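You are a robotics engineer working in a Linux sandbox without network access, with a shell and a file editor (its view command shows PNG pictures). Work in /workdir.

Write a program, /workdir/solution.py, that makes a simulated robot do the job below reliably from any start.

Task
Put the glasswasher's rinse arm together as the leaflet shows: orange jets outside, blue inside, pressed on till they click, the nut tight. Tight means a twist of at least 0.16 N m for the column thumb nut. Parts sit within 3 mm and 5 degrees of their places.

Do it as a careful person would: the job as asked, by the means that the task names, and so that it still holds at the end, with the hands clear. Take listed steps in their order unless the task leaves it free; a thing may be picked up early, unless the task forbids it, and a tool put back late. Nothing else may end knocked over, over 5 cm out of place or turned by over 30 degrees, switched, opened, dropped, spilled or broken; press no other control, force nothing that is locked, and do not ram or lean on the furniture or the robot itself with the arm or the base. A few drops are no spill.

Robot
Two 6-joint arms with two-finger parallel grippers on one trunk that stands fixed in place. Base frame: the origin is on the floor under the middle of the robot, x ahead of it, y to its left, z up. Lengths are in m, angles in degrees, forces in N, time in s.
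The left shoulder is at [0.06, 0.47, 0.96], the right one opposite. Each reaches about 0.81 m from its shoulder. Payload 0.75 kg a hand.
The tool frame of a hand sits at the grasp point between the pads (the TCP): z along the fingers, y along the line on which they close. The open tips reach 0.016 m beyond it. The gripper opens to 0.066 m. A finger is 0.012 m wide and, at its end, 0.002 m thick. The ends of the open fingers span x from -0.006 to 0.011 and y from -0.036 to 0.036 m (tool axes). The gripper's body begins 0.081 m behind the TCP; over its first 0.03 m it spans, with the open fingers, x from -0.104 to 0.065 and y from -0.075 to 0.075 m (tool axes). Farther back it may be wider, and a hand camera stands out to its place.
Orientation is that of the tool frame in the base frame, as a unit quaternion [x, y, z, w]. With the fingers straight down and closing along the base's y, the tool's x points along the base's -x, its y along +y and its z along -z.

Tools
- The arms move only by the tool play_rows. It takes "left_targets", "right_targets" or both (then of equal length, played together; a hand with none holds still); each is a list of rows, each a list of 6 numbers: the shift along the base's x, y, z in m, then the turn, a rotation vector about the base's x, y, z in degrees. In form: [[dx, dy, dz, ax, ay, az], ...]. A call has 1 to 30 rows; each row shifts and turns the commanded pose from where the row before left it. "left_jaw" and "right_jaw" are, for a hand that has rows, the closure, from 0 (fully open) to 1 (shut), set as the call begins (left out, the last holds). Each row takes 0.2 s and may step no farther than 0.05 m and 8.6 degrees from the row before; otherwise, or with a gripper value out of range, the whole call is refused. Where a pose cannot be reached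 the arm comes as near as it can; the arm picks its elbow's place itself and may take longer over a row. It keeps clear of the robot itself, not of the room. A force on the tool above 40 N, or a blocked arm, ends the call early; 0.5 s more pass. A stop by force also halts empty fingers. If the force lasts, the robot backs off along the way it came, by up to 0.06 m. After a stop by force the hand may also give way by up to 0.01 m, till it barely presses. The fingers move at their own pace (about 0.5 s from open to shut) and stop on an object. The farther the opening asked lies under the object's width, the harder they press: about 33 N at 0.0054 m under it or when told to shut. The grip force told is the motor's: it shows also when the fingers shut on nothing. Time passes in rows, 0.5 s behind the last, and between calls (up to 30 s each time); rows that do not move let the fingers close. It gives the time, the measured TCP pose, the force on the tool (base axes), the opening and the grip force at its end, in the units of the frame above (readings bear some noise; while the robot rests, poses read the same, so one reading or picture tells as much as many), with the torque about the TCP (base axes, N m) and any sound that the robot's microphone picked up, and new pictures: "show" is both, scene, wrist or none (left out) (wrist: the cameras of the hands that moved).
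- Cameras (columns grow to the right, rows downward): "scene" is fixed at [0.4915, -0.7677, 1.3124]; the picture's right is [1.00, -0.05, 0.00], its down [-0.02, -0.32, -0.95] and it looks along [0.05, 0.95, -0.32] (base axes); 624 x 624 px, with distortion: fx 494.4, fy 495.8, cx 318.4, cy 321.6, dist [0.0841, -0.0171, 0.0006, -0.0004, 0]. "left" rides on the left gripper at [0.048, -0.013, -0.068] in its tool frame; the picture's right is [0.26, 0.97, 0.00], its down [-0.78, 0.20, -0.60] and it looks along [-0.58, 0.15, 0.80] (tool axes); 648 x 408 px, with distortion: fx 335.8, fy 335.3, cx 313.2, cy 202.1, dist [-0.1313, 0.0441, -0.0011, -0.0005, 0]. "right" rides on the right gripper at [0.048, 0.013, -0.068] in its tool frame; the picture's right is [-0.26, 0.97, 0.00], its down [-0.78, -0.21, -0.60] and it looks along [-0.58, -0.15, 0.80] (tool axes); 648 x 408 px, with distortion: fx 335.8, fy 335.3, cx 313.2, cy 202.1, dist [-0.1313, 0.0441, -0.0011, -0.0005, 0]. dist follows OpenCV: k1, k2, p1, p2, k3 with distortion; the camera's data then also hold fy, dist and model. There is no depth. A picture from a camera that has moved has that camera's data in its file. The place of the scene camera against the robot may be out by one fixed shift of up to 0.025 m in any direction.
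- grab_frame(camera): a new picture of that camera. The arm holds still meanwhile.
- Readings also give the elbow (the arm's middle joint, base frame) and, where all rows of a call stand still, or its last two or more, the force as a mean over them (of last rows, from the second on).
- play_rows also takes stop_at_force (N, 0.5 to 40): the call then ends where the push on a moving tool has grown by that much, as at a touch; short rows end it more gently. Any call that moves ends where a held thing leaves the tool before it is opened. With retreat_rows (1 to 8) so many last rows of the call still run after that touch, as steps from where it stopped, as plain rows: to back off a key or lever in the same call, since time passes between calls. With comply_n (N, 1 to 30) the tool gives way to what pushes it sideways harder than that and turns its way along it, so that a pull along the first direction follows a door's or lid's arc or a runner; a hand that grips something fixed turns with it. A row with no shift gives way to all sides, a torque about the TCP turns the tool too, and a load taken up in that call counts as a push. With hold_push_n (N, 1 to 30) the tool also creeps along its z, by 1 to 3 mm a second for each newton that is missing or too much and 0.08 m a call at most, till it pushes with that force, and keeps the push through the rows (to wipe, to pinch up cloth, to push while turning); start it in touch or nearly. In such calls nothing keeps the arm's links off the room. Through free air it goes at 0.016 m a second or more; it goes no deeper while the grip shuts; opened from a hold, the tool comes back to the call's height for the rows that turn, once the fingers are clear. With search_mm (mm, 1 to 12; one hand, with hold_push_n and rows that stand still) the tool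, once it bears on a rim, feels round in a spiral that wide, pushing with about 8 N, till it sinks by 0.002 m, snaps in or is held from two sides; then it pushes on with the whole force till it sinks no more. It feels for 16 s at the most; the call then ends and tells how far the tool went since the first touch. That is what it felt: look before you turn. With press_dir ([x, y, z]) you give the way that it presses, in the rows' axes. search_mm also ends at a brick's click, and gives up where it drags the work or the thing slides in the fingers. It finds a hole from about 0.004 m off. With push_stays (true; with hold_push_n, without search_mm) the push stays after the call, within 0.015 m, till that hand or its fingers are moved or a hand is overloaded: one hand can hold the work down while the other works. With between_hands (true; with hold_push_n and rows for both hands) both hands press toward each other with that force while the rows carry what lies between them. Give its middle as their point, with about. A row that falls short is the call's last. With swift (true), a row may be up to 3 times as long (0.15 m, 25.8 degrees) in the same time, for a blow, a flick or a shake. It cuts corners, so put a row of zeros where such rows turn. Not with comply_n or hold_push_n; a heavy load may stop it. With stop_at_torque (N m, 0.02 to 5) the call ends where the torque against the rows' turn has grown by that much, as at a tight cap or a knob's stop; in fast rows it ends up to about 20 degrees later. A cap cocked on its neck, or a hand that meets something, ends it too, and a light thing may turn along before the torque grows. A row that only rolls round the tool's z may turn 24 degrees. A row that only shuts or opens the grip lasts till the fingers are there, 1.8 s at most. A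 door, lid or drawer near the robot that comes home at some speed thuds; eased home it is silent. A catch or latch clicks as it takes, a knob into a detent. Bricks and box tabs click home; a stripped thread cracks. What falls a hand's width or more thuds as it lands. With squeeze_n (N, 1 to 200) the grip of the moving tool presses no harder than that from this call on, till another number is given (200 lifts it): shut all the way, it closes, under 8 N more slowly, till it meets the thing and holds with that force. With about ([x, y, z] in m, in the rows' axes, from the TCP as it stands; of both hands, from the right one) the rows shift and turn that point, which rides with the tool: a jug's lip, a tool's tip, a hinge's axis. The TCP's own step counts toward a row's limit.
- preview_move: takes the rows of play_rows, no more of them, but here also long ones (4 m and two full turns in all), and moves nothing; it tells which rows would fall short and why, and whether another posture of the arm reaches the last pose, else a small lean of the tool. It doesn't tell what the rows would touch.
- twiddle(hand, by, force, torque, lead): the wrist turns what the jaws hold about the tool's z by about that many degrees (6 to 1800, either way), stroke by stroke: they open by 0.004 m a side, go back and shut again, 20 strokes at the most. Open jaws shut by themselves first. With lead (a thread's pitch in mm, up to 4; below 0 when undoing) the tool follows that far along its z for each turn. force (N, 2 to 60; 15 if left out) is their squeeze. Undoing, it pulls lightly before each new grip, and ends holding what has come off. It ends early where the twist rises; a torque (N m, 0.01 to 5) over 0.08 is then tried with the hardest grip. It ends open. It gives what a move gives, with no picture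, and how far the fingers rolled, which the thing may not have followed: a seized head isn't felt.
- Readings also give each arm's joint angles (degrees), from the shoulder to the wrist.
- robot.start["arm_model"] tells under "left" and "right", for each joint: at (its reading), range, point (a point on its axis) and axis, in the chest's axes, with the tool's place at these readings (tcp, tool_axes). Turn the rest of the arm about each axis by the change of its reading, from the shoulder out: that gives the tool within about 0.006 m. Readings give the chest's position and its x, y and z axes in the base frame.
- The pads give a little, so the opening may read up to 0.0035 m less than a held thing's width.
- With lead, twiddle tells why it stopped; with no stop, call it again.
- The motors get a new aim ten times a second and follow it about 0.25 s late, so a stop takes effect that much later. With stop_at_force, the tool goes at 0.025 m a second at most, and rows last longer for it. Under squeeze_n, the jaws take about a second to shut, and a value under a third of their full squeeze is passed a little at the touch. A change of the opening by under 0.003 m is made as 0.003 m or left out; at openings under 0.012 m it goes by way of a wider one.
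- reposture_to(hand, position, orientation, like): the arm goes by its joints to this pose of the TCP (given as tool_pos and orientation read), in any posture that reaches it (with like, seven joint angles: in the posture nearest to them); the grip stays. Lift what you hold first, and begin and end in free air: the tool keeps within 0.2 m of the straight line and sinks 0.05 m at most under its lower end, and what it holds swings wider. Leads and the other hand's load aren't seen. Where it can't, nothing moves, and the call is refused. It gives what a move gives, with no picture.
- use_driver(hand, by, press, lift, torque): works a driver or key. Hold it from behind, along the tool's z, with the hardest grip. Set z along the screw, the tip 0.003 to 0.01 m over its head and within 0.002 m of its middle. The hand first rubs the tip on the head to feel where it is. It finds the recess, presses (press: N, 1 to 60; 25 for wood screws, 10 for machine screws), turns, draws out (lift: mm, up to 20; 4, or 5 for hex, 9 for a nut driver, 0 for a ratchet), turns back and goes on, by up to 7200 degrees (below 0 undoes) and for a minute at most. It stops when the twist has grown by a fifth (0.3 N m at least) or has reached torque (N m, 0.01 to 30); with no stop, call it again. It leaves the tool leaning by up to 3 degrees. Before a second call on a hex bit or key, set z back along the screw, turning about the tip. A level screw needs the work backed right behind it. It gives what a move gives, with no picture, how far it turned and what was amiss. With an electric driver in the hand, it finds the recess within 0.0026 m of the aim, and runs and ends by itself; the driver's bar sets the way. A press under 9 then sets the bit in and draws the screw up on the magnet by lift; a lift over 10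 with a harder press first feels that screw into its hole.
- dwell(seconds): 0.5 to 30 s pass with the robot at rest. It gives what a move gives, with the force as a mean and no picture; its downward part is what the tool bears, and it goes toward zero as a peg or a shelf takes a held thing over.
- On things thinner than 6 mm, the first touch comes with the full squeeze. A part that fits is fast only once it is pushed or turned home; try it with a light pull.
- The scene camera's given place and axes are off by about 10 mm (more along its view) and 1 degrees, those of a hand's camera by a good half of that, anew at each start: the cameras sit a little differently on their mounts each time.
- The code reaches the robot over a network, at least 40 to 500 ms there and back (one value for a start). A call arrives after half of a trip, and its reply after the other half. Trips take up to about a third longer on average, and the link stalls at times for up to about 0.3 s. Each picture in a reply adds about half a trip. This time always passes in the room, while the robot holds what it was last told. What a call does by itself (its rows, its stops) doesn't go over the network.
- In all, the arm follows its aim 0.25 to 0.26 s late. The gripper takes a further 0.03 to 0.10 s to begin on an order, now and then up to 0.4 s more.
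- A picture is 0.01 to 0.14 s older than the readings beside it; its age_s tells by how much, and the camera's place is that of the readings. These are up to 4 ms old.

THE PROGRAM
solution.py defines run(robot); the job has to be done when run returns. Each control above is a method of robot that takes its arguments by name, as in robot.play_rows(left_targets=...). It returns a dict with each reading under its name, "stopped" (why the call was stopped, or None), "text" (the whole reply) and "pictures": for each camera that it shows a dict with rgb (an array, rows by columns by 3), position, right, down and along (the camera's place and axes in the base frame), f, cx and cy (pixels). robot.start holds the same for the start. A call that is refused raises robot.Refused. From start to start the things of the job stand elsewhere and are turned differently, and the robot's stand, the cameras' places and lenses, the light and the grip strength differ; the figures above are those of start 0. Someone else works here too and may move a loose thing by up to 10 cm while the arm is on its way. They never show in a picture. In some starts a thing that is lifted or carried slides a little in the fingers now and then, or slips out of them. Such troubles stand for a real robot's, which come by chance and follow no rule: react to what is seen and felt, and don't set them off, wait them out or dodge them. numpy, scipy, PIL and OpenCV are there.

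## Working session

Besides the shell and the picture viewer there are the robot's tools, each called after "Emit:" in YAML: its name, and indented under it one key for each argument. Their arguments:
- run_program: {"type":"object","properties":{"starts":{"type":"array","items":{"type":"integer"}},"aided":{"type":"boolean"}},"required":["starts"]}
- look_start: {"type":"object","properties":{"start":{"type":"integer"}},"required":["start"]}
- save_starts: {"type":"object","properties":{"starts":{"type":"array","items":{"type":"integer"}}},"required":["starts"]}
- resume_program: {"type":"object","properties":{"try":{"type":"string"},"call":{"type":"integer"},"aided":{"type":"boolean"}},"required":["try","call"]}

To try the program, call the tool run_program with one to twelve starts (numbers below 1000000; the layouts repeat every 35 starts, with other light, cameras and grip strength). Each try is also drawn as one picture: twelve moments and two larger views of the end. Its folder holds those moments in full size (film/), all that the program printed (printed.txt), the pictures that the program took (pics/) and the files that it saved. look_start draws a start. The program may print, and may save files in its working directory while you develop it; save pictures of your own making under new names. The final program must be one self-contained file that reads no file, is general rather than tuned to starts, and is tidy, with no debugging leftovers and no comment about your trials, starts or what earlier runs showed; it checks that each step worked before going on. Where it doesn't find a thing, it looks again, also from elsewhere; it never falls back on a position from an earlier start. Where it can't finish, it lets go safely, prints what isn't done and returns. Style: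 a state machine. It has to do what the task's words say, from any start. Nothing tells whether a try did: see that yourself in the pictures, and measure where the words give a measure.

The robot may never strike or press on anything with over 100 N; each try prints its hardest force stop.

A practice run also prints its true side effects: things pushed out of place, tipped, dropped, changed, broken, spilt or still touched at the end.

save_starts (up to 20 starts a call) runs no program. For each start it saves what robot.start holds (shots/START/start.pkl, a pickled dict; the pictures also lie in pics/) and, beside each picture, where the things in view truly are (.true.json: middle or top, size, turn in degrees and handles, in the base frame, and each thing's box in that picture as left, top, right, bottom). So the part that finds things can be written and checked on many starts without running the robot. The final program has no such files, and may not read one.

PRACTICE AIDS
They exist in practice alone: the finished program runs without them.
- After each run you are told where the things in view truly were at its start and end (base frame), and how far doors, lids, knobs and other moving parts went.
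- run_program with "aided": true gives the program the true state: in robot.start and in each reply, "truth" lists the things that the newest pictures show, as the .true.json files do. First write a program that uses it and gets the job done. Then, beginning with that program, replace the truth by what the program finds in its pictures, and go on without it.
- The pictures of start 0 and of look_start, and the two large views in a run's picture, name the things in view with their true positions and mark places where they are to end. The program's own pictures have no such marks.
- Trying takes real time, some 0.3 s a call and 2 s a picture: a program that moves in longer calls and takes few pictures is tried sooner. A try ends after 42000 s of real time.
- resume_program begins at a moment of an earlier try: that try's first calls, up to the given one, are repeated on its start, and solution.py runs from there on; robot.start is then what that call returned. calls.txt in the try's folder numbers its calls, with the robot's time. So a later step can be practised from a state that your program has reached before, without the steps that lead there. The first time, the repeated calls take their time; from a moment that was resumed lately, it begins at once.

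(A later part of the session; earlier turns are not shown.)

```bash
cd /workdir && cat src/90_job*
```

```text
# ------------------------------------------------------------------ the job

PECKS = np.array([(0, 0, 0), (0, 0, 0), (1.3, 0, 0), (-1.3, 0, 0), (0, 1.3, 0), (0, -1.3, 0)]) * MM
STIRS = (1.2 * MM, 2.2 * MM)
ARM_PLAY = 1.5 * DEG
HARDEST_PRESS = 34
# How far a press may sink: where it is balanced, and where it would tip the column.
GIVE = (7 * MM, 2 * MM)
ASTRIDE_COLUMN = 20 * MM
NUT_GRIP = 8 * MM
TIGHT_TWIST = 0.26
MOST_SETBACKS = 8
MOST_SEARCHES = 6
MOST_PRESSES = 5
MOST_STEPS = 500


def aligned(tool, hold, axis, place):
    """The tool's pose, turned as little as need be, that has the held part at a place and along an axis."""
    axes = turn_onto((tool @ hold)[:3, 2], axis) @ tool[:3, :3]
    return frame(axes, place - axes @ hold[:3, 3])


def squared(shape, hold):
    """A part's pose in the tool frame, once the closing pads have brought it to the middle and squared it up."""
    axis = hold[:3, 2]
    axes = turn_onto(axis, axis * ([0, 1, 0] if abs(axis[1]) > 0.7 else [1, 0, 1])) @ hold[:3, :3]
    middle = UP * 0.016 * (shape is ARM)
    hold = frame(axes, carry(hold, middle) * [1, 0, 1] - axes @ middle)
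    return hold @ FLIP if GRIPS[shape].flips and hold[2, 2] > 0 else hold


def fit_to_mount(load):
    """Whether a part is held so that it can go onto its seat, the fingertips staying clear of what is under it."""
    shape, hold = load.part.shape, load.hold
    tips = carry(inverse(hold), np.vstack(both_fingers(FINGER_TIP, load.opening)))
    if shape is NUT and abs(hold[0, 3]) > 2.2 * MM:
        return False
    return bool(GRIPS[shape].mountable(hold, (4 if shape is NUT else 8) * DEG)) and tips[:, 2].min() > shape.low - 2 * MM


class Job(Mover):
    """The state machine. Each state is a method that returns the next state, or None at the end."""

    def __init__(self, robot):
        super().__init__(Rig(robot))
        self.part = self.hand = self.planner = self.choice = None
        self.surveys = self.presses = self.unheard = self.inspections = 0

    # ---- getting to know the place

    def survey(self):
        """Both cameras look over the board; their pictures calibrate the arms and show where the parts lie."""
        self.surveys += 1
        if self.surveys > 3:
            return self.finish
        views = []
        for hand in self.hands:
            self.rig.take_command(hand)
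        for pair in SURVEY:
            tools = [frame(attitude(*np.radians(p[3:])), p[:3] + UP * 0.01 * (self.surveys - 1)) for p in pair]
            goals = {hand: hand.joints_for(tool) for hand, tool in zip(self.hands, tools)}
            paths = {hand: hand.path_by_joints(q) for hand, q in goals.items() if not np.isnan(q).any()}
            if paths and self.rig.follow(paths, rest=2, look=True):
                views += [self.rig.view(hand) for hand in paths]
        misfit, matches = calibrate(self.hands, views) if len(views) >= 12 else (math.inf, 0)
        board = Board.find(views) if misfit < 2.5 and matches > 100 else None
        if board is None:
            for hand in self.hands:
                hand.set_errors(np.zeros(15))
            return self.survey
        scene = self.scene = Scene(self.hands, board)
        for part in sorted(scene.parts, key=lambda part: -part.shape.radius * (part.shape is not NUT)):
            find_again(part, views, scene)
        scene.lay_ground(clutter_heights(views, board, scene.things()))
        return self.choose

    def choose(self):
        """Turns to the next part in the leaflet's order; of two jets alike, to the easier one."""
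        scene = self.scene
        if self.unlatched() and all(sum(jet.done for jet in jets) == 2 for jets in scene.jets()):
            return self.press_home
        todo = [part for part in scene.parts if not part.done]
        if not todo:
            return self.inspect
        if self.part is None or self.part.name != todo[0].name:
            self.presses = 0
            for hand in self.hands:
                hand.shunned.clear()
        found = [part for part in todo if part.name == todo[0].name and part.pose is not None and not part.mounted]
        self.part = (found + todo)[0]
        if len(found) > 1:
            self.part = min(found, key=lambda part: scene.planner(part).pick(part.pose, roughly=True).cost)
        if self.part.mounted:
            return self.verify
        if self.part.pose is None:
            return self.seek
        return self.stand_column if self.part is scene.column else self.look_closely

    def look_at(self, point, distance, earlier=(), hands=None, near=None):
        """A view of a point by an empty hand, in a list; an empty list if there is no way to see it."""
        obstacles, eyes = self.scene.obstacles(), [view.eye for view in earlier]
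        empty = [hand for hand in self.hands if not hand.load]
        hand, q = look_pose(hands or empty, obstacles, point, distance, eyes, near)
        if hand is None:
            hand, q = look_pose(empty, obstacles, point, distance + 0.05, eyes)
        if hand is None:
            return []
        self.hand = hand
        return [self.travel(hand, q, look=True, opening=FULL_OPENING)]

    def seek(self):
        """Looks for a part that isn't where it was: round that place, all over the board, and last on its seat."""
        part, scene = self.part, self.scene
        sweep = carry(scene.board.pose, [(x, y, 0) for x in (-0.28, -0.14, 0, 0.14, 0.3) for y in (-0.12, 0.06)])
        views, refuted = [], []
        if part.pose is not None:
            last = part.pose[:3, 3] * [1, 1, 0] + UP * BOARD
            sweep = [last, last, last] + sorted(sweep, key=lambda point: np.linalg.norm(point - last))
            refuted = [(part.shape, part.pose)] * (part.searches % 2)
        part.pose = None
        part.searches += 1
        for point in sweep if part.searches <= MOST_SEARCHES else ():
            views += self.look_at(point, WIDE, views)
            if views and find_again(part, views[-4:], scene, refuted):
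                return self.choose
        if part.placed and part.spigot in [seat.spigot for seat in scene.seats(part)]:
            scene.mount(part, part.spigot)
        raise Setback(f'the {part.name} is nowhere to be seen')

    def look_closely(self):
        part, scene = self.part, self.scene
        choice = scene.planner(part, roughly=True).pick(part.pose, roughly=True)
        near = choice.hand.joints_for(hover_over(choice.tool)) if np.isfinite(choice.cost) else None
        views = self.look_at(middle_of(part), CLOSE, hands=None if near is None else [choice.hand], near=near)
        if not (views and find_again(part, views, scene)):
            views += self.look_at(middle_of(part), CLOSE + 0.03, views)
            if not (views and find_again(part, views, scene)):
                return self.seek
        return self.pick

    # ---- taking and carrying

    def approach(self, choice):
        """Brings a hand over the current part; returns the tool's pose at it, or None if it isn't as expected."""
        part, hand = self.part, choice.hand
        self.hand = hand
        view = self.travel(hand, hand.joints_for(hover_over(choice.tool)), look=True, opening=choice.opening)
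        fit = fit_from_near(part, view, self.scene)
        if fit.score < 0.45:
            return None
        tool = fit.pose @ inverse(part.pose) @ choice.tool
        part.pose = fit.pose
        return tool

    def grasp(self, choice):
        """Closes the fingers on the current part; False if it isn't as expected from near."""
        part, hand, tool = self.part, choice.hand, self.approach(choice)
        if tool is None:
            return False
        point = choice.hold[:3, 3] * (part.shape not in (ARM, COLUMN))
        self.glide(hand, shifted(tool, UP * 9 * MM))
        self.settle(hand, shifted(tool, UP * 9 * MM), 1.5 * MM, point, 3 * MM)
        self.glide(hand, tool, 0.025, free=False)
        self.settle(hand, tool, 0.8 * MM, point, 1.6 * MM, 3)
        hold = inverse(hand.pose) @ part.pose
        self.set_jaws(hand, 0)
        if abs(hand.opening - choice.width + 1.2 * MM) > 2.2 * MM:
            raise Setback(f'the fingers missed the {part.name}')
        if part.shape is not COLUMN:
            hand.load = Load(part, squared(part.shape, hold), hand.opening)
        return True

    def release(self, opening, rise):
        """Lets go and draws the hand up; returns its view from there."""
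        self.let_go(self.hand, opening)
        return self.follow(self.hand, self.hand.path_up(rise), look=True)

    def stand_column(self):
        """The column is too heavy to lift. If it overhangs the board or stands too far off, it is slid."""
        column, scene = self.part, self.scene
        views = self.look_at(middle_of(column), CLOSE + 0.04, hands=self.hands[:1])
        if not (views and find_again(column, views, scene)):
            return self.seek
        stand = scene.best_stand()
        shift = (stand - column.pose[:3, 3]) * [1, 1, 0]
        if np.linalg.norm(shift) < 12 * MM or column.moves >= 3:
            column.pose = frame(None, column.pose[:3, 3])
            column.done = True
            return self.choose
        column.moves += 1
        choice = plan_slide(self.hands, scene.obstacles(column), column.pose, shift)
        if not np.isfinite(choice.cost) or not self.grasp(choice):
            raise Setback('the column could not be gripped')
        hand = self.hand
        upright = frame(turn_onto(column.pose[:3, 2], UP) @ column.pose[:3, :3], stand)
        goal = upright @ inverse(column.pose) @ hand.pose
        self.drag(hand, goal, 9 * unit(shift) + 4 * UP)
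        self.relax(hand)
        column.pose = frame(None, stand + (hand.pose - goal)[:3, 3] * [1, 1, 0])
        self.release(choice.opening + 0.01, 0.06)
        return self.stand_column

    def pick(self):
        """Takes the part up. If it is hemmed in, the rinse arm is turned aside, or the fingers make do with less room."""
        part, scene = self.part, self.scene
        self.planner = scene.planner(part)
        for rooms in ROOMS:
            choice = self.planner.pick(part.pose, rooms=rooms)
            if np.isfinite(choice.cost):
                break
            turn = scene.arm.mounted and part.turns < 3 and scene.best_turn(part, rooms)
            if turn:
                part.turns += 1
                return functools.partial(self.turn_arm, *turn)
        else:
            raise Setback(f'no hand can take the {part.name} where it lies')
        if not self.grasp(choice):
            raise Setback(f'the {part.name} is not where it was')
        hand, part.placed, part.screwed = self.hand, False, 0
        self.glide(hand, shifted(hand.pose, UP * 10 * MM))
        fit_in_hand(hand.load, self.glide(hand, hover_over(choice.tool), look=True))
        return self.carry

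    def turn_arm(self, angle, choice):
        scene, hand = self.scene, choice.hand
        self.part, scene.arm.done = scene.arm, False
        if not self.grasp(choice):
            raise Setback('the rinse arm is not where it was')
        scene.mount(scene.arm)
        steps = np.linspace(0, angle, math.ceil(abs(angle) / (5 * DEG)) + 1)[1:]
        path = hand.joints_for(np.array([swung(hand.pose, scene.arm.pose[:3, 3], step) for step in steps]))
        if not np.abs(np.diff([hand.q, *path], axis=0)).max() < 20 * DEG:
            raise Setback('the rinse arm cannot be turned that far')
        self.follow(hand, list(path), free=False)
        scene.yaw += angle
        scene.restack()
        return functools.partial(self.verify, self.release(choice.opening, 0.045))

    def carry(self):
        """Decides, by how the part lies in the hand, whether it goes onto its seat or is laid down first."""
        part, load = self.part, self.hand.load
        self.choice = self.planner.place(self.hand, load.hold, load.opening + 1.2 * MM, fit_to_mount(load))
        if self.choice is None or not np.isfinite(self.choice.cost):
            raise Setback(f'there is no place to bring the {part.name}')
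        if self.choice.seat is None:
            return self.lay_down
        return {JET: self.set_jet, NUT: self.set_nut}.get(part.shape, self.thread_on)

    def lay_down(self):
        part, hand, choice = self.part, self.hand, self.choice
        stage, load = choice.tool @ choice.hold, hand.load
        fit_in_hand(load, self.travel(hand, hand.joints_for(hover_over(choice.tool)), look=True))
        tool = aligned(choice.tool, load.hold, stage[:3, 2], stage[:3, 3])
        self.glide(hand, shifted(tool, UP * 9 * MM))
        self.lower(hand, tool, (3 * MM, -1.5 * MM), load.hold[:3, 3])
        part.pose = plain(part.shape, self.scene.board.rest(part.shape, hand.pose @ load.hold))
        self.release(choice.opening + 4 * MM, 0.035)
        part.moves += 1
        if part.moves > 3:
            raise Setback(f'the {part.name} keeps lying awkwardly')
        return self.look_closely if self.scene.column.done else self.choose

    def look_over_seat(self, tool, seat):
        """Holds the part beside and above its seat and brings both up to date.

        Returns the view, and the state to go on with if the part can't be mounted as planned.
        """
        part, hand, scene = self.part, self.hand, self.scene
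        view = self.travel(hand, hand.joints_for(seat.lookout(hand, tool, part.shape)), look=True)
        fit_in_hand(hand.load, view)
        if not fit_assembly(view, scene):
            return view, self.find_seat
        pose = tool @ hand.load.hold
        astray = np.linalg.norm((pose - scene.seat_of(part.shape, seat.spigot))[:2, 3])
        if astray < 15 * MM and fit_to_mount(hand.load) and tilt_of(pose) < 12 * DEG:
            return view, None
        return view, self.replan

    def replan(self):
        self.part.plans += 1
        if self.part.plans % 3 == 0:
            raise Setback(f'the {self.part.name} does not line up with its seat')
        self.planner = self.scene.planner(self.part)
        return self.carry

    def find_seat(self):
        """Looks for the column with the other hand, since it isn't seen where it was."""
        scene, holder, views = self.scene, self.hand, []
        bare = len(scene.stack()) == 1
        while not views or not (find_again(scene.column, views, scene) if bare else fit_assembly(views[-1], scene, 0.11)):
            view = self.look_at(middle_of(scene.column), WIDE, views) if len(views) < 3 else []
            if not view:
                raise Setback('the column is not where it was')
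            views += view
        self.hand = holder
        if bare and np.linalg.norm((scene.best_stand() - scene.column.pose[:3, 3])[:2]) > 20 * MM:
            scene.column.done, scene.column.moves = False, 0
            return self.put_aside
        return self.replan

    # ---- mounting

    def thread_on(self):
        """Slides the ring, the arm or the collar down the column."""
        part, hand, choice = self.part, self.hand, self.choice
< truncated lines 307-327 >
...= scene.seats(part)
        choice = plan_ease(self.hands, scene.obstacles(*scene.stack()), part.shape, seat)
        if not np.isfinite(choice.cost):
            return functools.partial(self.verify, eased=True)
        hand = self.hand = choice.hand
        above, point = shifted(choice.tool, UP * (seat.slide + seat.GAP)), FINGER_TIP.mean(0) * [1, 0, 1]
        part.pose = shifted(part.pose, UP * (seat.slide + seat.GAP))
        try:
            self.travel(hand, hand.joints_for(above), opening=ASTRIDE_COLUMN)
        finally:
            scene.restack()
        self.settle(hand, above, 1 * MM, point, 4 * MM)
        self.lower(hand, choice.tool, np.r_[np.arange(seat.slide, 3 * MM, -8 * MM), 0], point, STIRS)
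        return functools.partial(self.verify, self.release(0.05, 0.045), eased=True)

    def set_jet(self):
        """Puts a jet over its spigot and presses it on."""
        part, hand, scene, choice = self.part, self.hand, self.scene, self.choice
        x, tool, seat, wanted = choice.seat.spigot, choice.tool, choice.seat, self.rig.latched + 1
        for attempt, peck in enumerate(PECKS):
            view, instead = self.look_over_seat(tool, seat)
            if instead:
                return instead
            sighted = sight_spigot(view, scene, x)
            place = scene.seat_of(JET, x)[:3, 3] if sighted is None else sighted
            hold, outward = hand.load.hold, level(scene.yaw) * np.sign(x)
            point = hold[:3, 3]
            tool = aligned(tool, hold, UP + outward * ARM_PLAY, place + outward * 0.4 * MM + peck)
            if sighted is None and attempt == 0:
                continue
            above = shifted(tool, UP * (seat.slide + 6 * MM))
            self.glide(hand, shifted(above, UP * 6 * MM))
            self.glide(hand, above, 0.025)
            self.settle(hand, above, 0.6 * MM, point, 3 * MM)
            sunk = -abs(x) * ARM_PLAY
            heights = np.arange(seat.slide - 3 * MM, sunk - 8 * MM, -4 * MM)
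            if self.lower(hand, tool, heights, point) < sunk + 5 * MM or self.rig.latched >= wanted:
                scene.mount(part, x)
                self.press({hand: point}, wanted, GIVE[abs(x) > 0.1])
                return functools.partial(self.verify, self.release(choice.opening, 0.03))
            self.glide(hand, shifted(above, UP * 6 * MM), free=False)
        raise Setback(f'the {part.name} would not go over its spigot')

    def unlatched(self):
        """How many of the mounted jets have yet to click."""
        return max(0, sum(map(len, self.scene.jets())) - self.rig.latched - self.unheard)

    def press(self, points, wanted, give):
        """Presses ever harder with a point of one hand or both, till so many jets are latched or the work gives way."""
        starts = {hand: hand.q + hand.middle + hand.sense * LAG_HALF_BAND for hand in points}
        heights = []

        def push(force):
            self.send_both({hand: [starts[hand] + self.pushing(hand, -force * UP, point)]
                            for hand, point in points.items()}, rest=2)
            heights.append(np.mean([carry(hand.pose, point)[2] for hand, point in points.items()]))
            return heights[0] - heights[-1]

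        for force in range(9, 40, 3):
            if self.rig.latched >= wanted or push(force) > give or \
                    max(np.linalg.norm(hand.force) for hand in points) > HARDEST_PRESS:
                break
        if len(heights) > 1:
            push(9)

    def press_home(self):
        """Presses with the fingertips on both jets of one colour at once, so that the column stays level."""
        scene, pairs = self.scene, self.scene.jets()
        jets = pairs[self.presses // 2 % len(pairs)]
        self.part = jets[self.presses % 2]
        self.presses += 1
        if self.presses > MOST_PRESSES:
            self.unheard, self.presses = self.unheard + self.unlatched(), 0
            return self.choose
        obstacles, tools, points = scene.obstacles(*jets), {}, {}
        choices = plan_pair(self.hands, obstacles, [jet.pose for jet in jets]) or \
            {jets.index(self.part): plan_press(self.hands, obstacles, self.part.pose)}
        for index, choice in choices.items():
            self.part, hand = jets[index], choice.hand
            self.part.done = False
            tools[hand] = self.approach(choice) if np.isfinite(choice.cost) else None
            if tools[hand] is None:
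                raise Setback(f'no finger can be set on the {self.part.name}')
            points[hand], above = carry(choice.hold, UP * JET.high), shifted(tools[hand], UP * 7 * MM)
            self.set_jaws(hand, 0)
            self.glide(hand, shifted(above, UP * 5 * MM))
            self.glide(hand, above, 0.025)
            self.settle(hand, above, 0.7 * MM, points[hand], 3 * MM)
            hand.posted = True
        for depth in np.arange(0, 13 * MM, 4 * MM):
            self.glide_both({hand: shifted(tool, -UP * depth) for hand, tool in tools.items()}, 0.025)
            if np.mean([(hand.pose - tool)[2, 3] for hand, tool in tools.items()]) + depth > 2.5 * MM:
                break
        self.press(points, self.rig.latched + self.unlatched(), GIVE[len(tools) == 1])
        self.glide_both({hand: shifted(hand.pose, UP * 0.02) for hand in tools}, 0.06)
        for hand in tools:
            hand.posted = False
        scene.restack()
        if self.unlatched():
            raise Setback('a jet has not clicked')
        return self.choose

    def set_nut(self):
        """Sets the nut on the stud and gives it its first turn before letting go."""
        part, hand, choice = self.part, self.hand, self.choice
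        for peck in PECKS:
            _, instead = self.look_over_seat(choice.tool, choice.seat)
            if instead:
                return instead
            point, slide = hand.load.hold[:3, 3], choice.seat.slide
            axes = attitude(heading(-choice.tool[:3, 0]))
            tool = frame(axes, self.scene.seat_of(NUT)[:3, 3] + 0.8 * peck - axes @ point)
            above = shifted(tool, UP * (slide + 5 * MM))
            self.glide(hand, shifted(above, UP * 6 * MM))
            self.glide(hand, above, 0.025)
            self.settle(hand, above, 0.5 * MM, point)
            if self.lower(hand, tool, np.array([2, -2, -5]) * MM, point) < 2.5 * MM:
                self.roll(hand, STROKE[1])
                self.relax(hand)
                before = hand.pose
                self.glide(hand, shifted(before, UP * 6 * MM), 0.025, free=False)
                if hand.pose[2, 3] < before[2, 3] + 3 * MM:
                    self.relax(hand)
                    part.screwed = STROKE[1] - STROKE[0]
                    self.scene.mount(part)
                    part.pose = plain(NUT, hand.pose @ hand.load.hold)
                    hand.load = None
                    return self.screw_nut
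            self.follow(hand, hand.path_up(above[2, 3] + 8 * MM - hand.pose[2, 3]), free=False)
        raise Setback('the thumb nut would not start on its thread')

    def regrip_nut(self, squeeze, push):
        """Opens, rolls back and grips the nut anew from straight above; returns the command without the push."""
        nut, hand = self.part, self.hand
        self.set_jaws(hand, 0.043)
        view = self.roll(hand, STROKE[0], look=True)
        guess = slide(NUT, frame(None, nut.pose[:3, 3]), [view], 7 * MM)[0]
        fit = Fit(NUT, guess, freedom(1.5 * MM, rise=0.7 * MM), [view], reaches=(5, 3, 3))
        if fit.score < 0.4:
            raise Setback('the thumb nut is not where it was')
        nut.pose = fit.pose
        tool = frame(attitude(heading(-hand.pose[:3, 0])), nut.pose[:3, 3] + UP * NUT_GRIP)
        self.settle(hand, tool, 0.8 * MM, slack=1.5 * MM, tries=6)
        self.set_jaws(hand, 0, squeeze)
        if abs(hand.opening - 0.0286) > 2.5 * MM:
            raise Setback('the fingers missed the thumb nut')
        free = hand.command.copy()
        self.send(hand, [free + self.pushing(hand, -push * UP)])
        return free

    def screw_nut(self):
        """Runs the nut down stroke by stroke; near its seat in short turns, till the twist says that it is tight."""
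        nut, hand = self.part, self.hand
        idle, rising = [], False
        while not nut.tight:
            travel = nut.screwed / (2 * math.pi) * THREAD_PITCH
            if travel > NUT_TRAVEL + 5 * MM:
                nut.screwed = 0
                raise Setback('the thumb nut does not come tight')
            far = travel < NUT_TRAVEL - 4 * MM
            free = self.regrip_nut(*((15, 4) if far else (200, 8)))
            start = hand.q[5]
            while hand.command[5] < STROKE[1] - DEG and not nut.tight:
                self.roll(hand, min(STROKE[1], hand.command[5] + (110 if far else 7 if rising else 20) * DEG))
                twist = -hand.torques[5] - min(np.median(idle + [0.05]), 0.12)
                if twist > 0.75 * TIGHT_TWIST:
                    self.send(hand, [])
                    twist = (twist - hand.torques[5] - min(np.median(idle + [0.05]), 0.12)) / 2
                rising |= twist > 0.08 and not far
                idle += [] if rising else [-hand.torques[5]]
                nut.tight = twist > TIGHT_TWIST
            nut.screwed += hand.q[5] - start
            nut.pose = shifted(nut.pose, -UP * THREAD_PITCH * (hand.q[5] - start) / (2 * math.pi))
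            self.send(hand, [np.r_[free[:5], hand.q[5]]])
        return functools.partial(self.verify, self.release(0.05, 0.04))

    # ---- checking

    def verify(self, view=None, eased=False):
        """Makes sure that the part is on its seat; takes it as loose again if it isn't seen there from any side."""
        part, scene = self.part, self.scene
        views, located = [view] if view else [], False
        for attempt in range(4):
            if attempt or not views:
                views += self.look_at(middle_of(part), CLOSE + 0.02 * attempt, views)
            if not views or not fit_assembly(views[-1], scene):
                continue
            located = True
            if seen_in_place(part, views[-1], scene):
                if part.shape is NUT and not part.tight:
                    return self.reach_nut
                part.done = True
                return self.choose
        if part.shape in (RING, ARM, COLLAR) and not eased:
            return self.ease_down
        if located or not (part.tight or part.shape is JET):
            part.mounted = part.tight = False
        raise Setback(f'the {part.name} is not seen on its seat')

    def reach_nut(self):
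        """Comes back over a nut that is on its thread but not yet tight."""
        nut = self.part
        tools = np.array([frame(attitude(yaw), nut.pose[:3, 3] + UP * 0.04) for yaw in TURNS])
        options = [(hand, q) for hand in self.hands for q in hand.joints_for(tools) if not np.isnan(q).any()]
        if not options:
            raise Setback('no hand can turn the thumb nut')
        hand, q = min(options, key=lambda option: abs(option[1][5] - STROKE[0]) + posture_costs(option[1]))
        self.hand = hand
        fit_assembly(self.travel(hand, q, look=True, opening=0.05), self.scene)
        self.glide(hand, frame(hand.pose_at(q)[:3, :3], nut.pose[:3, 3] + UP * (NUT_GRIP + 2 * MM)), 0.04)
        return self.screw_nut

    def inspect(self):
        """A last look at the whole: whatever is missing from it is taken up again."""
        scene = self.scene
        self.inspections += 1
        doubted = [part for part in scene.parts if part.shape in (JET, NUT)]
        for view in self.look_at(middle_of(scene.arm), WIDE):
            if fit_assembly(view, scene):
                doubted = [part for part in doubted if not seen_in_place(part, view, scene)]
        if not doubted or self.inspections > 2:
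            return self.finish
        for part in doubted:
            part.done = False
        return self.choose

    def recover(self, setback):
        """Gets the hand into free air and goes on from what is then known, or gives up on a part that keeps failing."""
        print(f'Setback: {setback}.')
        part, scene = self.part, self.scene
        part.setbacks += 1
        for hand in self.hands:
            if hand is self.hand or hand.tied:
                hand.shunned.append(hand.q)
                hand.posted = False
                if hand.load and (hand.tied or hand.opening < hand.load.opening - 4 * MM):
                    self.lose_load(hand)
                self.draw_off(hand)
        holder = next((hand for hand in self.hands if hand.load), None)
        if holder:
            self.hand = holder
            return self.put_aside if part.setbacks % 2 == 0 or part.setbacks >= MOST_SETBACKS else self.carry
        if part.pose is not None and part not in scene.stack():
            part.pose = plain(part.shape, scene.board.rest(part.shape, part.pose))
        return self.finish if part.setbacks >= MOST_SETBACKS else self.choose

    def lose_load(self, hand):
        """Notes where the part left the hand. Right over a seat, it may well have landed on that."""
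        part = hand.load.part
        if not part.mounted:
            part.pose = hand.pose @ hand.load.hold
            for seat in self.scene.seats(part):
                if np.linalg.norm((seat.pose - part.pose)[:2, 3]) < 8 * MM:
                    self.scene.mount(part, seat.spigot)
        hand.load = None

    def put_aside(self):
        """Lays the load down, so that it can be taken anew."""
        load, scene = self.hand.load, self.scene
        self.planner = scene.planner(self.part, roughly=True)
        self.choice = self.planner.place(self.hand, load.hold, load.opening + 1.2 * MM, may_mount=False)
        if self.choice is None or not np.isfinite(self.choice.cost) or self.part.setbacks > MOST_SETBACKS + 1:
            return self.finish
        return self.lay_down

    def finish(self):
        """Lets go of what is held, takes both hands clear and says what isn't done."""
        if self.scene is None:
            print('Not done: the parts board was not found, so nothing is put together.')
            return None
        for hand in self.hands:
            for move in (self.set_down, self.park):
                try:
                    move(hand)
                except Setback as setback:
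                    print(f'While clearing off: {setback}.')
        missing = [part.name for part in self.scene.parts if not part.done]
        missing += ['a jet was not heard to click'] * bool(self.unheard or self.unlatched())
        print('Not done: ' + ', '.join(missing) + '.' if missing else 'The rinse arm is put together.')
        return None


def run(robot):
    job = Job(robot)
    state = job.survey
    for _ in range(MOST_STEPS):
        try:
            state = state()
        except Setback as setback:
            state = functools.partial(job.recover, setback)
        if state is None:
            return
    job.finish()
```

```bash
cd /workdir && cat src/30_hand.py && cat src/80_moving.py
```

```text
# ------------------------------------------------------------------ one arm with its hand and camera

FULL_OPENING = 0.066
# Each joint rests somewhere in a band round its command: friction sets the width, weight the middle.
LAG_HALF_BAND = np.radians([0.12, 0.55, 0.42, 0.2, 0.21, 0.18])
LAG_MIDDLE = np.radians([0.0, -0.7, -0.35, 0.0, -0.1, 0.0])
LAG_PER_TORQUE = np.radians([0.25, 0.3, 0.34, 1.6, 0.65, 2.2])
SAG_AT_REST = np.radians([0.0, -0.6, -0.33, 0.0, -0.1, 0.0])
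ROW_TURN = 8.2 * DEG
ROLL_TURN = 23 * DEG


def nominal_mount(side):
    s = 1 if side == 'left' else -1
    axes = np.array([[0.2565 * s, 0.9665, 0], [-0.776, 0.2058 * s, -0.5965], [-0.5765, 0.153 * s, 0.8026]]).T
    return frame(Rotation.from_matrix(axes).as_matrix(), [0.0475, -0.013 * s, -0.0675])


def lifted(q, angle):
    """The joint readings with the whole arm raised at its shoulder."""
    return q - np.eye(6)[1] * angle


class Hand:
    """Takes true poses in the base frame and turns them into rows for the robot."""

    def __init__(self, rig, side, start):
        self.rig, self.side = rig, side
        self.set_errors(np.zeros(15))
        self.read(start)
        self.middle = LAG_MIDDLE.copy()
        self.sense = np.zeros(6)
        self.load = None
        self.posted = False
        self.shunned = []
        self.recover_command()

    def set_errors(self, errors):
        """Six joint offsets, the shift of the arm's foot, and the shift and turn of the camera on its mount."""
        self.errors = np.array(errors)
        self.mount = nominal_mount(self.side) @ frame(rot_of(errors[12:15]), errors[9:12])

    def read(self, reply):
        q = np.radians(reply[self.side + '_joint angles'])[[0, 1, 3, 4, 5, 6]]
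        if self.side == 'left':
            q = q * [-1, 1, 1, -1, 1, -1]
        told = frame(Rotation.from_quat(reply[self.side + '_orientation']).as_matrix(), reply[self.side + '_tool_pos'])
        weights = np.array([1 / (0.08 * MM)] * 3 + [1 / (0.05 * DEG)] * 3)
        system = np.vstack([jacobian(self.side, q) * weights[:, None], np.eye(6) / (0.035 * DEG)])
        misfit = np.r_[step_between(forward(self.side, q), told) * weights, np.zeros(6)]
        self.q = q + np.linalg.lstsq(system, misfit, rcond=None)[0]
        self.opening = float(reply[self.side + '_gripper_width'])
        self.grip_force = float(reply[self.side + '_gripper_force'])
        self.force = np.array(reply[self.side + '_force'], float)
        _, points, axes = chain(self.side, self.q)
        self.torques = np.cross(axes, points[4] - points) @ self.force + axes @ reply[self.side + '_moment']

    def recover_command(self):
        """Works out from the motors' torques where the robot holds its command, as after a stop."""
        self.command = self.q + SAG_AT_REST - LAG_PER_TORQUE * self.torques

    def pose_at(self, q):
        return shifted(forward(self.side, q + self.errors[:6]), self.errors[6:9])

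    @property
    def pose(self):
        return self.pose_at(self.q)

    @property
    def tied(self):
        """Whether the hand has to stay where it is: it waits over a jet, or holds a part that sits on its seat."""
        return self.posted or bool(self.load and self.load.part.mounted)

    def joints_for(self, poses):
        """Joint readings at which the tool truly has a pose, or each of some poses; NaN where out of reach."""
        q = solve_joints(self.side, shifted(poses, -self.errors[6:9])) - self.errors[:6]
        return np.where(np.all((q >= JOINT_MIN) & (q <= JOINT_MAX), -1, keepdims=True), q, np.nan)

    def commands_along(self, path):
        """Commands that make the joints follow a path, allowing for the friction band of each."""
        commands, last = [], self.q
        lag = self.command - self.q
        for q in path:
            moving = np.abs(q - last) > 0.05 * DEG
            self.sense = np.where(moving, np.sign(q - last), self.sense)
            lag = np.where(moving, self.middle + self.sense * LAG_HALF_BAND, lag)
            last = np.where(moving, q, last)
            commands.append(last + lag)
        return commands

    def rows_for(self, commands):
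        """Rows through the commands, split where a step is too long, with the command that each row ends on."""
        rows, ends, last = [], [], self.command
        for command in commands:
            turn = ROLL_TURN if np.allclose(command[:5], last[:5]) else 8.5 * DEG
            for pieces in itertools.count(1):
                qs = np.linspace(last, command, pieces + 1)
                poses = [forward(self.side, q) for q in qs]
                steps = np.array([step_between(a, b) for a, b in zip(poses, poses[1:])])
                if np.linalg.norm(steps[:, :3], axis=1).max() < 0.048 and \
                        np.linalg.norm(steps[:, 3:], axis=1).max() < turn:
                    break
            rows += [[*map(float, s[:3]), *map(float, np.degrees(s[3:]))] for s in steps]
            ends += list(qs[1:])
            last = command
        return rows, ends

    def learn_lag(self, before):
        """Follows the middle of each friction band, from the joints that have just moved in free air."""
        moved = (self.q - before) * self.sense > 0.2 * DEG
        seen = self.command - self.q - self.sense * LAG_HALF_BAND
        self.middle = np.where(moved, self.middle + 0.5 * (seen - self.middle), self.middle)

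    def path_by_joints(self, goal, start=None, speed=0.2):
        start = self.q if start is None else start
        marks = [self.pose_at(q) for q in np.linspace(start, goal, 7)]
        steps = np.array([step_between(a, b) for a, b in zip(marks, marks[1:])])
        rows = 6 * max(np.linalg.norm(steps[:, :3], axis=1).max() / (0.2 * speed),
                       np.linalg.norm(steps[:, 3:], axis=1).max() / (0.95 * ROW_TURN))
        return list(np.linspace(start, goal, max(1, math.ceil(rows)) + 1)[1:])

    def path_straight(self, goal, start=None, speed=0.1):
        """Joint readings along a straight move of the tool; None if any of it is out of reach."""
        start = self.pose if start is None else start
        step = step_between(start, goal)
        rows = max(1, math.ceil(max(np.linalg.norm(step[:3]) / (0.2 * speed), np.linalg.norm(step[3:]) / ROW_TURN)))
        path = [self.joints_for(nudged(start, step * (k + 1) / rows)) for k in range(rows)]
        return None if np.isnan(path).any() else path

    def path_up(self, rise):
        return self.path_straight(shifted(self.pose, UP * rise)) or self.path_by_joints(lifted(self.q, rise / 0.4))


class Rig:
    """The robot's two arms: sends their calls, keeps their readings and counts the jets that are heard to latch."""

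    def __init__(self, robot):
        self.robot = robot
        self.reply = robot.start
        self.latched = 0
        self.hands = {side: Hand(self, side, robot.start) for side in SHOULDERS}

    def call(self, control, **arguments):
        self.reply = getattr(self.robot, control)(**arguments)
        heard = str(self.reply.get('heard'))
        self.latched += heard.count('snap') + heard.count('click') - heard.count('pop')
        for hand in self.hands.values():
            if hand.side + '_tool_pos' in self.reply:
                hand.read(self.reply)
        return self.reply

    def view(self, hand):
        return View(hand, self.reply['pictures'][hand.side])

    def fell_short(self):
        return bool(self.reply.get('stopped')) or 'out of reach' in self.reply['text']

    def play(self, commands, openings=None, rest=0, look=False, **options):
        """Plays each hand's commands (a dict by hand) together; False if the robot ended the move early."""
        plans = {hand: hand.rows_for(path) for hand, path in commands.items()}
        length = max(len(rows) for rows, _ in plans.values()) + rest
        for first in range(0, length, 30):
            count = min(30, length - first)
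            arguments = dict(options)
            for hand, (rows, ends) in plans.items():
                arguments[hand.side + '_targets'] = (rows[first:first + count] + [[0.0] * 6] * count)[:count]
                if openings and hand in openings:
                    arguments[hand.side + '_jaw'] = float(np.clip(1 - openings[hand] / FULL_OPENING, 0, 1))
            if look and first + count == length:
                arguments['show'] = 'wrist'
            self.call('play_rows', **arguments)
            if self.fell_short():
                for hand in plans:
                    hand.recover_command()
                return False
            for hand, (_, ends) in plans.items():
                if ends:
                    hand.command = ends[min(first + count, len(ends)) - 1]
        return True

    def take_command(self, hand):
        """Tells the robot anew where to hold a hand, so that both agree on it. Only in free air."""
        tool = forward(hand.side, hand.command)
        try:
            self.call('reposture_to', hand=hand.side, position=tool[:3, 3].tolist(),
                      orientation=Rotation.from_matrix(tool[:3, :3]).as_quat().tolist(),
                      like=list(self.reply[hand.side + '_joint angles']))
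        except self.robot.Refused:
            hand.recover_command()

    def follow(self, paths, free=True, **options):
        """Moves each hand's joints along its path (a dict by hand)."""
        before = {hand: (path[-2] if len(path) > 1 else hand.q) for hand, path in paths.items() if path}
        done = self.play({hand: hand.commands_along(path) for hand, path in paths.items()}, **options)
        if done and free:
            for hand, q in before.items():
                hand.learn_lag(q)
        return done


# ------------------------------------------------------------------ moving a hand

PARKS = {side: frame(attitude(0), [0.3, shoulder[1], 1.157]) for side, shoulder in SHOULDERS.items()}


class Setback(Exception):
    """A step didn't work out; the job goes on from a safe place."""


class Load:
    """A part in a hand: its pose in the tool frame as it was taken and as last seen, and the opening that holds it."""

    def __init__(self, part, hold, opening):
        self.part, self.taken, self.hold, self.opening = part, hold, hold, opening

    @property
    def points(self):
        skin = self.part.shape.skin
        return carry(self.hold, skin[::len(skin) // 150 + 1])


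class Mover:
    """The moves that the job is made of. Each raises Setback if it is stopped or the load slips out."""

    def __init__(self, rig):
        self.rig, self.hands = rig, list(rig.hands.values())
        self.scene = None

    def outcome(self, hand, done, look):
        if hand.load and hand.opening < hand.load.opening - 4 * MM:
            raise Setback(f'the {hand.load.part.name} slipped out of the {hand.side} hand')
        if not done:
            raise Setback(f"the {hand.side} hand's move ended early ({self.rig.reply.get('stopped') or 'out of reach'})")
        return self.rig.view(hand) if look else None

    def follow(self, hand, path, look=False, opening=None, free=True):
        done = self.rig.follow({hand: path}, free, openings=None if opening is None else {hand: opening},
                               rest=2 * look, look=look)
        return self.outcome(hand, done, look)

    def send(self, hand, commands, look=False, rest=1):
        return self.outcome(hand, self.rig.play({hand: commands}, rest=rest + look, look=look), look)

    def send_both(self, commands, rest=1):
        done = self.rig.play(commands, rest=rest)
        for hand in commands:
            self.outcome(hand, done, False)

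    def set_jaws(self, hand, opening, squeeze=200, look=False):
        done = self.rig.play({hand: []}, {hand: opening}, rest=3, look=look, squeeze_n=squeeze)
        return self.outcome(hand, done, look)

    def straight(self, hand, tool, speed):
        path = hand.path_straight(tool, speed=speed)
        if path is None:
            raise Setback(f'a pose is out of reach of the {hand.side} hand')
        return path

    def glide(self, hand, tool, speed=0.06, look=False, free=True):
        """Moves the tool straight to a pose."""
        return self.follow(hand, self.straight(hand, tool, speed), look, free=free)

    def glide_both(self, tools, speed):
        done = self.rig.follow({hand: self.straight(hand, tool, speed) for hand, tool in tools.items()}, free=False)
        for hand in tools:
            self.outcome(hand, done, False)

    def drag(self, hand, tool, force):
        """Moves the tool straight to a pose against a resistance that takes this force."""
        commands = hand.commands_along(self.straight(hand, tool, 0.025))
        shares = np.minimum(1, np.arange(1, len(commands) + 1) / 3)[:, None]
        self.send(hand, list(commands + shares * self.pushing(hand, force)), rest=2)

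    def travel(self, hand, goal, look=False, opening=None):
        """Takes a hand to joint readings by a free way. The other hand is parked, unless it has to stay."""
        if np.isnan(goal).any():
            raise Setback(f'a pose is out of reach of the {hand.side} hand')
        for other in self.hands:
            if other is not hand and not other.tied:
                self.park(other)
        return self.take_route(hand, goal, look, opening)

    def park(self, hand):
        if np.linalg.norm((hand.pose - PARKS[hand.side])[:3, 3]) > 0.03:
            self.take_route(hand, hand.joints_for(PARKS[hand.side]))

    def take_route(self, hand, goal, look=False, opening=None):
        obstacles = self.scene.obstacles(hand.load and hand.load.part)
        for other in self.hands:
            if other.tied:
                obstacles = obstacles.with_arm(other.side, other.q)
        corners = find_route(hand, goal, obstacles, max(hand.opening, opening or 0), hand.load and hand.load.points)
        if corners is None:
            raise Setback(f'the {hand.side} hand has no free way')
        path = []
        for start, corner in zip([hand.q] + corners, corners):
            path += path[-1:] + hand.path_by_joints(corner, start)
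        return self.follow(hand, path, look, opening)

    def draw_off(self, hand):
        """Takes a hand straight up from wherever it has stopped, opening it a little if it is empty."""
        if not hand.load:
            self.rig.play({hand: []}, {hand: min(FULL_OPENING, hand.opening + 0.012)}, rest=2, squeeze_n=200)
        rise = max(0.015, 1.02 - hand.pose[2, 3]) + (0.02 if hand.load else 0)
        self.rig.follow({hand: hand.path_up(rise)}, free=False)
        self.rig.take_command(hand)

    def set_down(self, hand):
        """Lowers what a hand holds till it rests on something, and lets go of it there."""
        if hand.load:
            try:
                self.lower(hand, hand.pose, np.arange(0, -0.3, -0.008), (0, 0, 0))
            finally:
                hand.load = None
                self.draw_off(hand)

    def settle(self, hand, tool, tolerance, point=(0, 0, 0), slack=2.5 * MM, tries=4):
        """Corrects the command till a point of the tool is where it would be at a pose, with some slack in height."""
        for _ in range(tries):
            error = carry(hand.pose, point) - carry(tool, point)
            goal = hand.joints_for(shifted(tool, UP * np.clip(error[2], -0.7 * slack, 0.7 * slack)))
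            if np.isnan(goal).any() or (math.hypot(*error[:2]) < tolerance and abs(error[2]) < slack):
                break
            self.send(hand, [hand.command + 0.9 * (goal - hand.q)])

    def lower(self, hand, tool, heights, point, stirs=()):
        """Takes a point of the tool down through heights above its place at a pose, till it is held up.

        There it stirs round in circles of the given radii, to get past. Returns the height that it has come to.
        """
        def error():
            return carry(hand.pose, point) - carry(tool, point)

        for height in heights:
            self.glide(hand, shifted(tool, UP * height), 0.025, free=False)
            aside = np.zeros(2)
            for radius in stirs:
                if error()[2] > height + 4 * MM:
                    aside = np.clip(aside - 0.8 * error()[:2], -4 * MM, 4 * MM)
                    self.stir(hand, shifted(tool, np.r_[aside, max(error()[2] - 12 * MM, -6 * MM)]), radius)
            if error()[2] > height + 4 * MM:
                break
        return error()[2]

    def stir(self, hand, tool, radius):
        offsets = [0 * UP] + [radius * level(a) for a in np.radians(np.arange(0, 361, 45))] + [0 * UP]
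        path = hand.joints_for(np.array([shifted(tool, offset) for offset in offsets]))
        if not np.isnan(path).any():
            self.follow(hand, list(path), free=False)

    def pushing(self, hand, force, point=(0, 0, 0)):
        """What to add to the command for the soft arm to push with a force at a point of the tool."""
        return LAG_PER_TORQUE * (jacobian(hand.side, hand.q, point)[:3].T @ force)

    def relax(self, hand):
        """Takes the push off a hand that bears on something."""
        self.send(hand, [hand.q + hand.middle])

    def let_go(self, hand, opening):
        """Opens a hand while what is left of its push is taken off, so that it never pulls on what it held."""
        hand.load = None
        done = self.rig.play({hand: [hand.q + hand.middle]}, {hand: opening}, rest=2, squeeze_n=200)
        self.outcome(hand, done, False)

    def roll(self, hand, angle, look=False):
        """Turns the last joint alone, to an angle."""
        steps = max(1, math.ceil(abs(angle - hand.command[5]) / (22 * DEG)))
        angles = np.linspace(hand.command[5], angle, steps + 1)[1:]
        return self.send(hand, [np.r_[hand.command[:5], a] for a in angles], look)
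```

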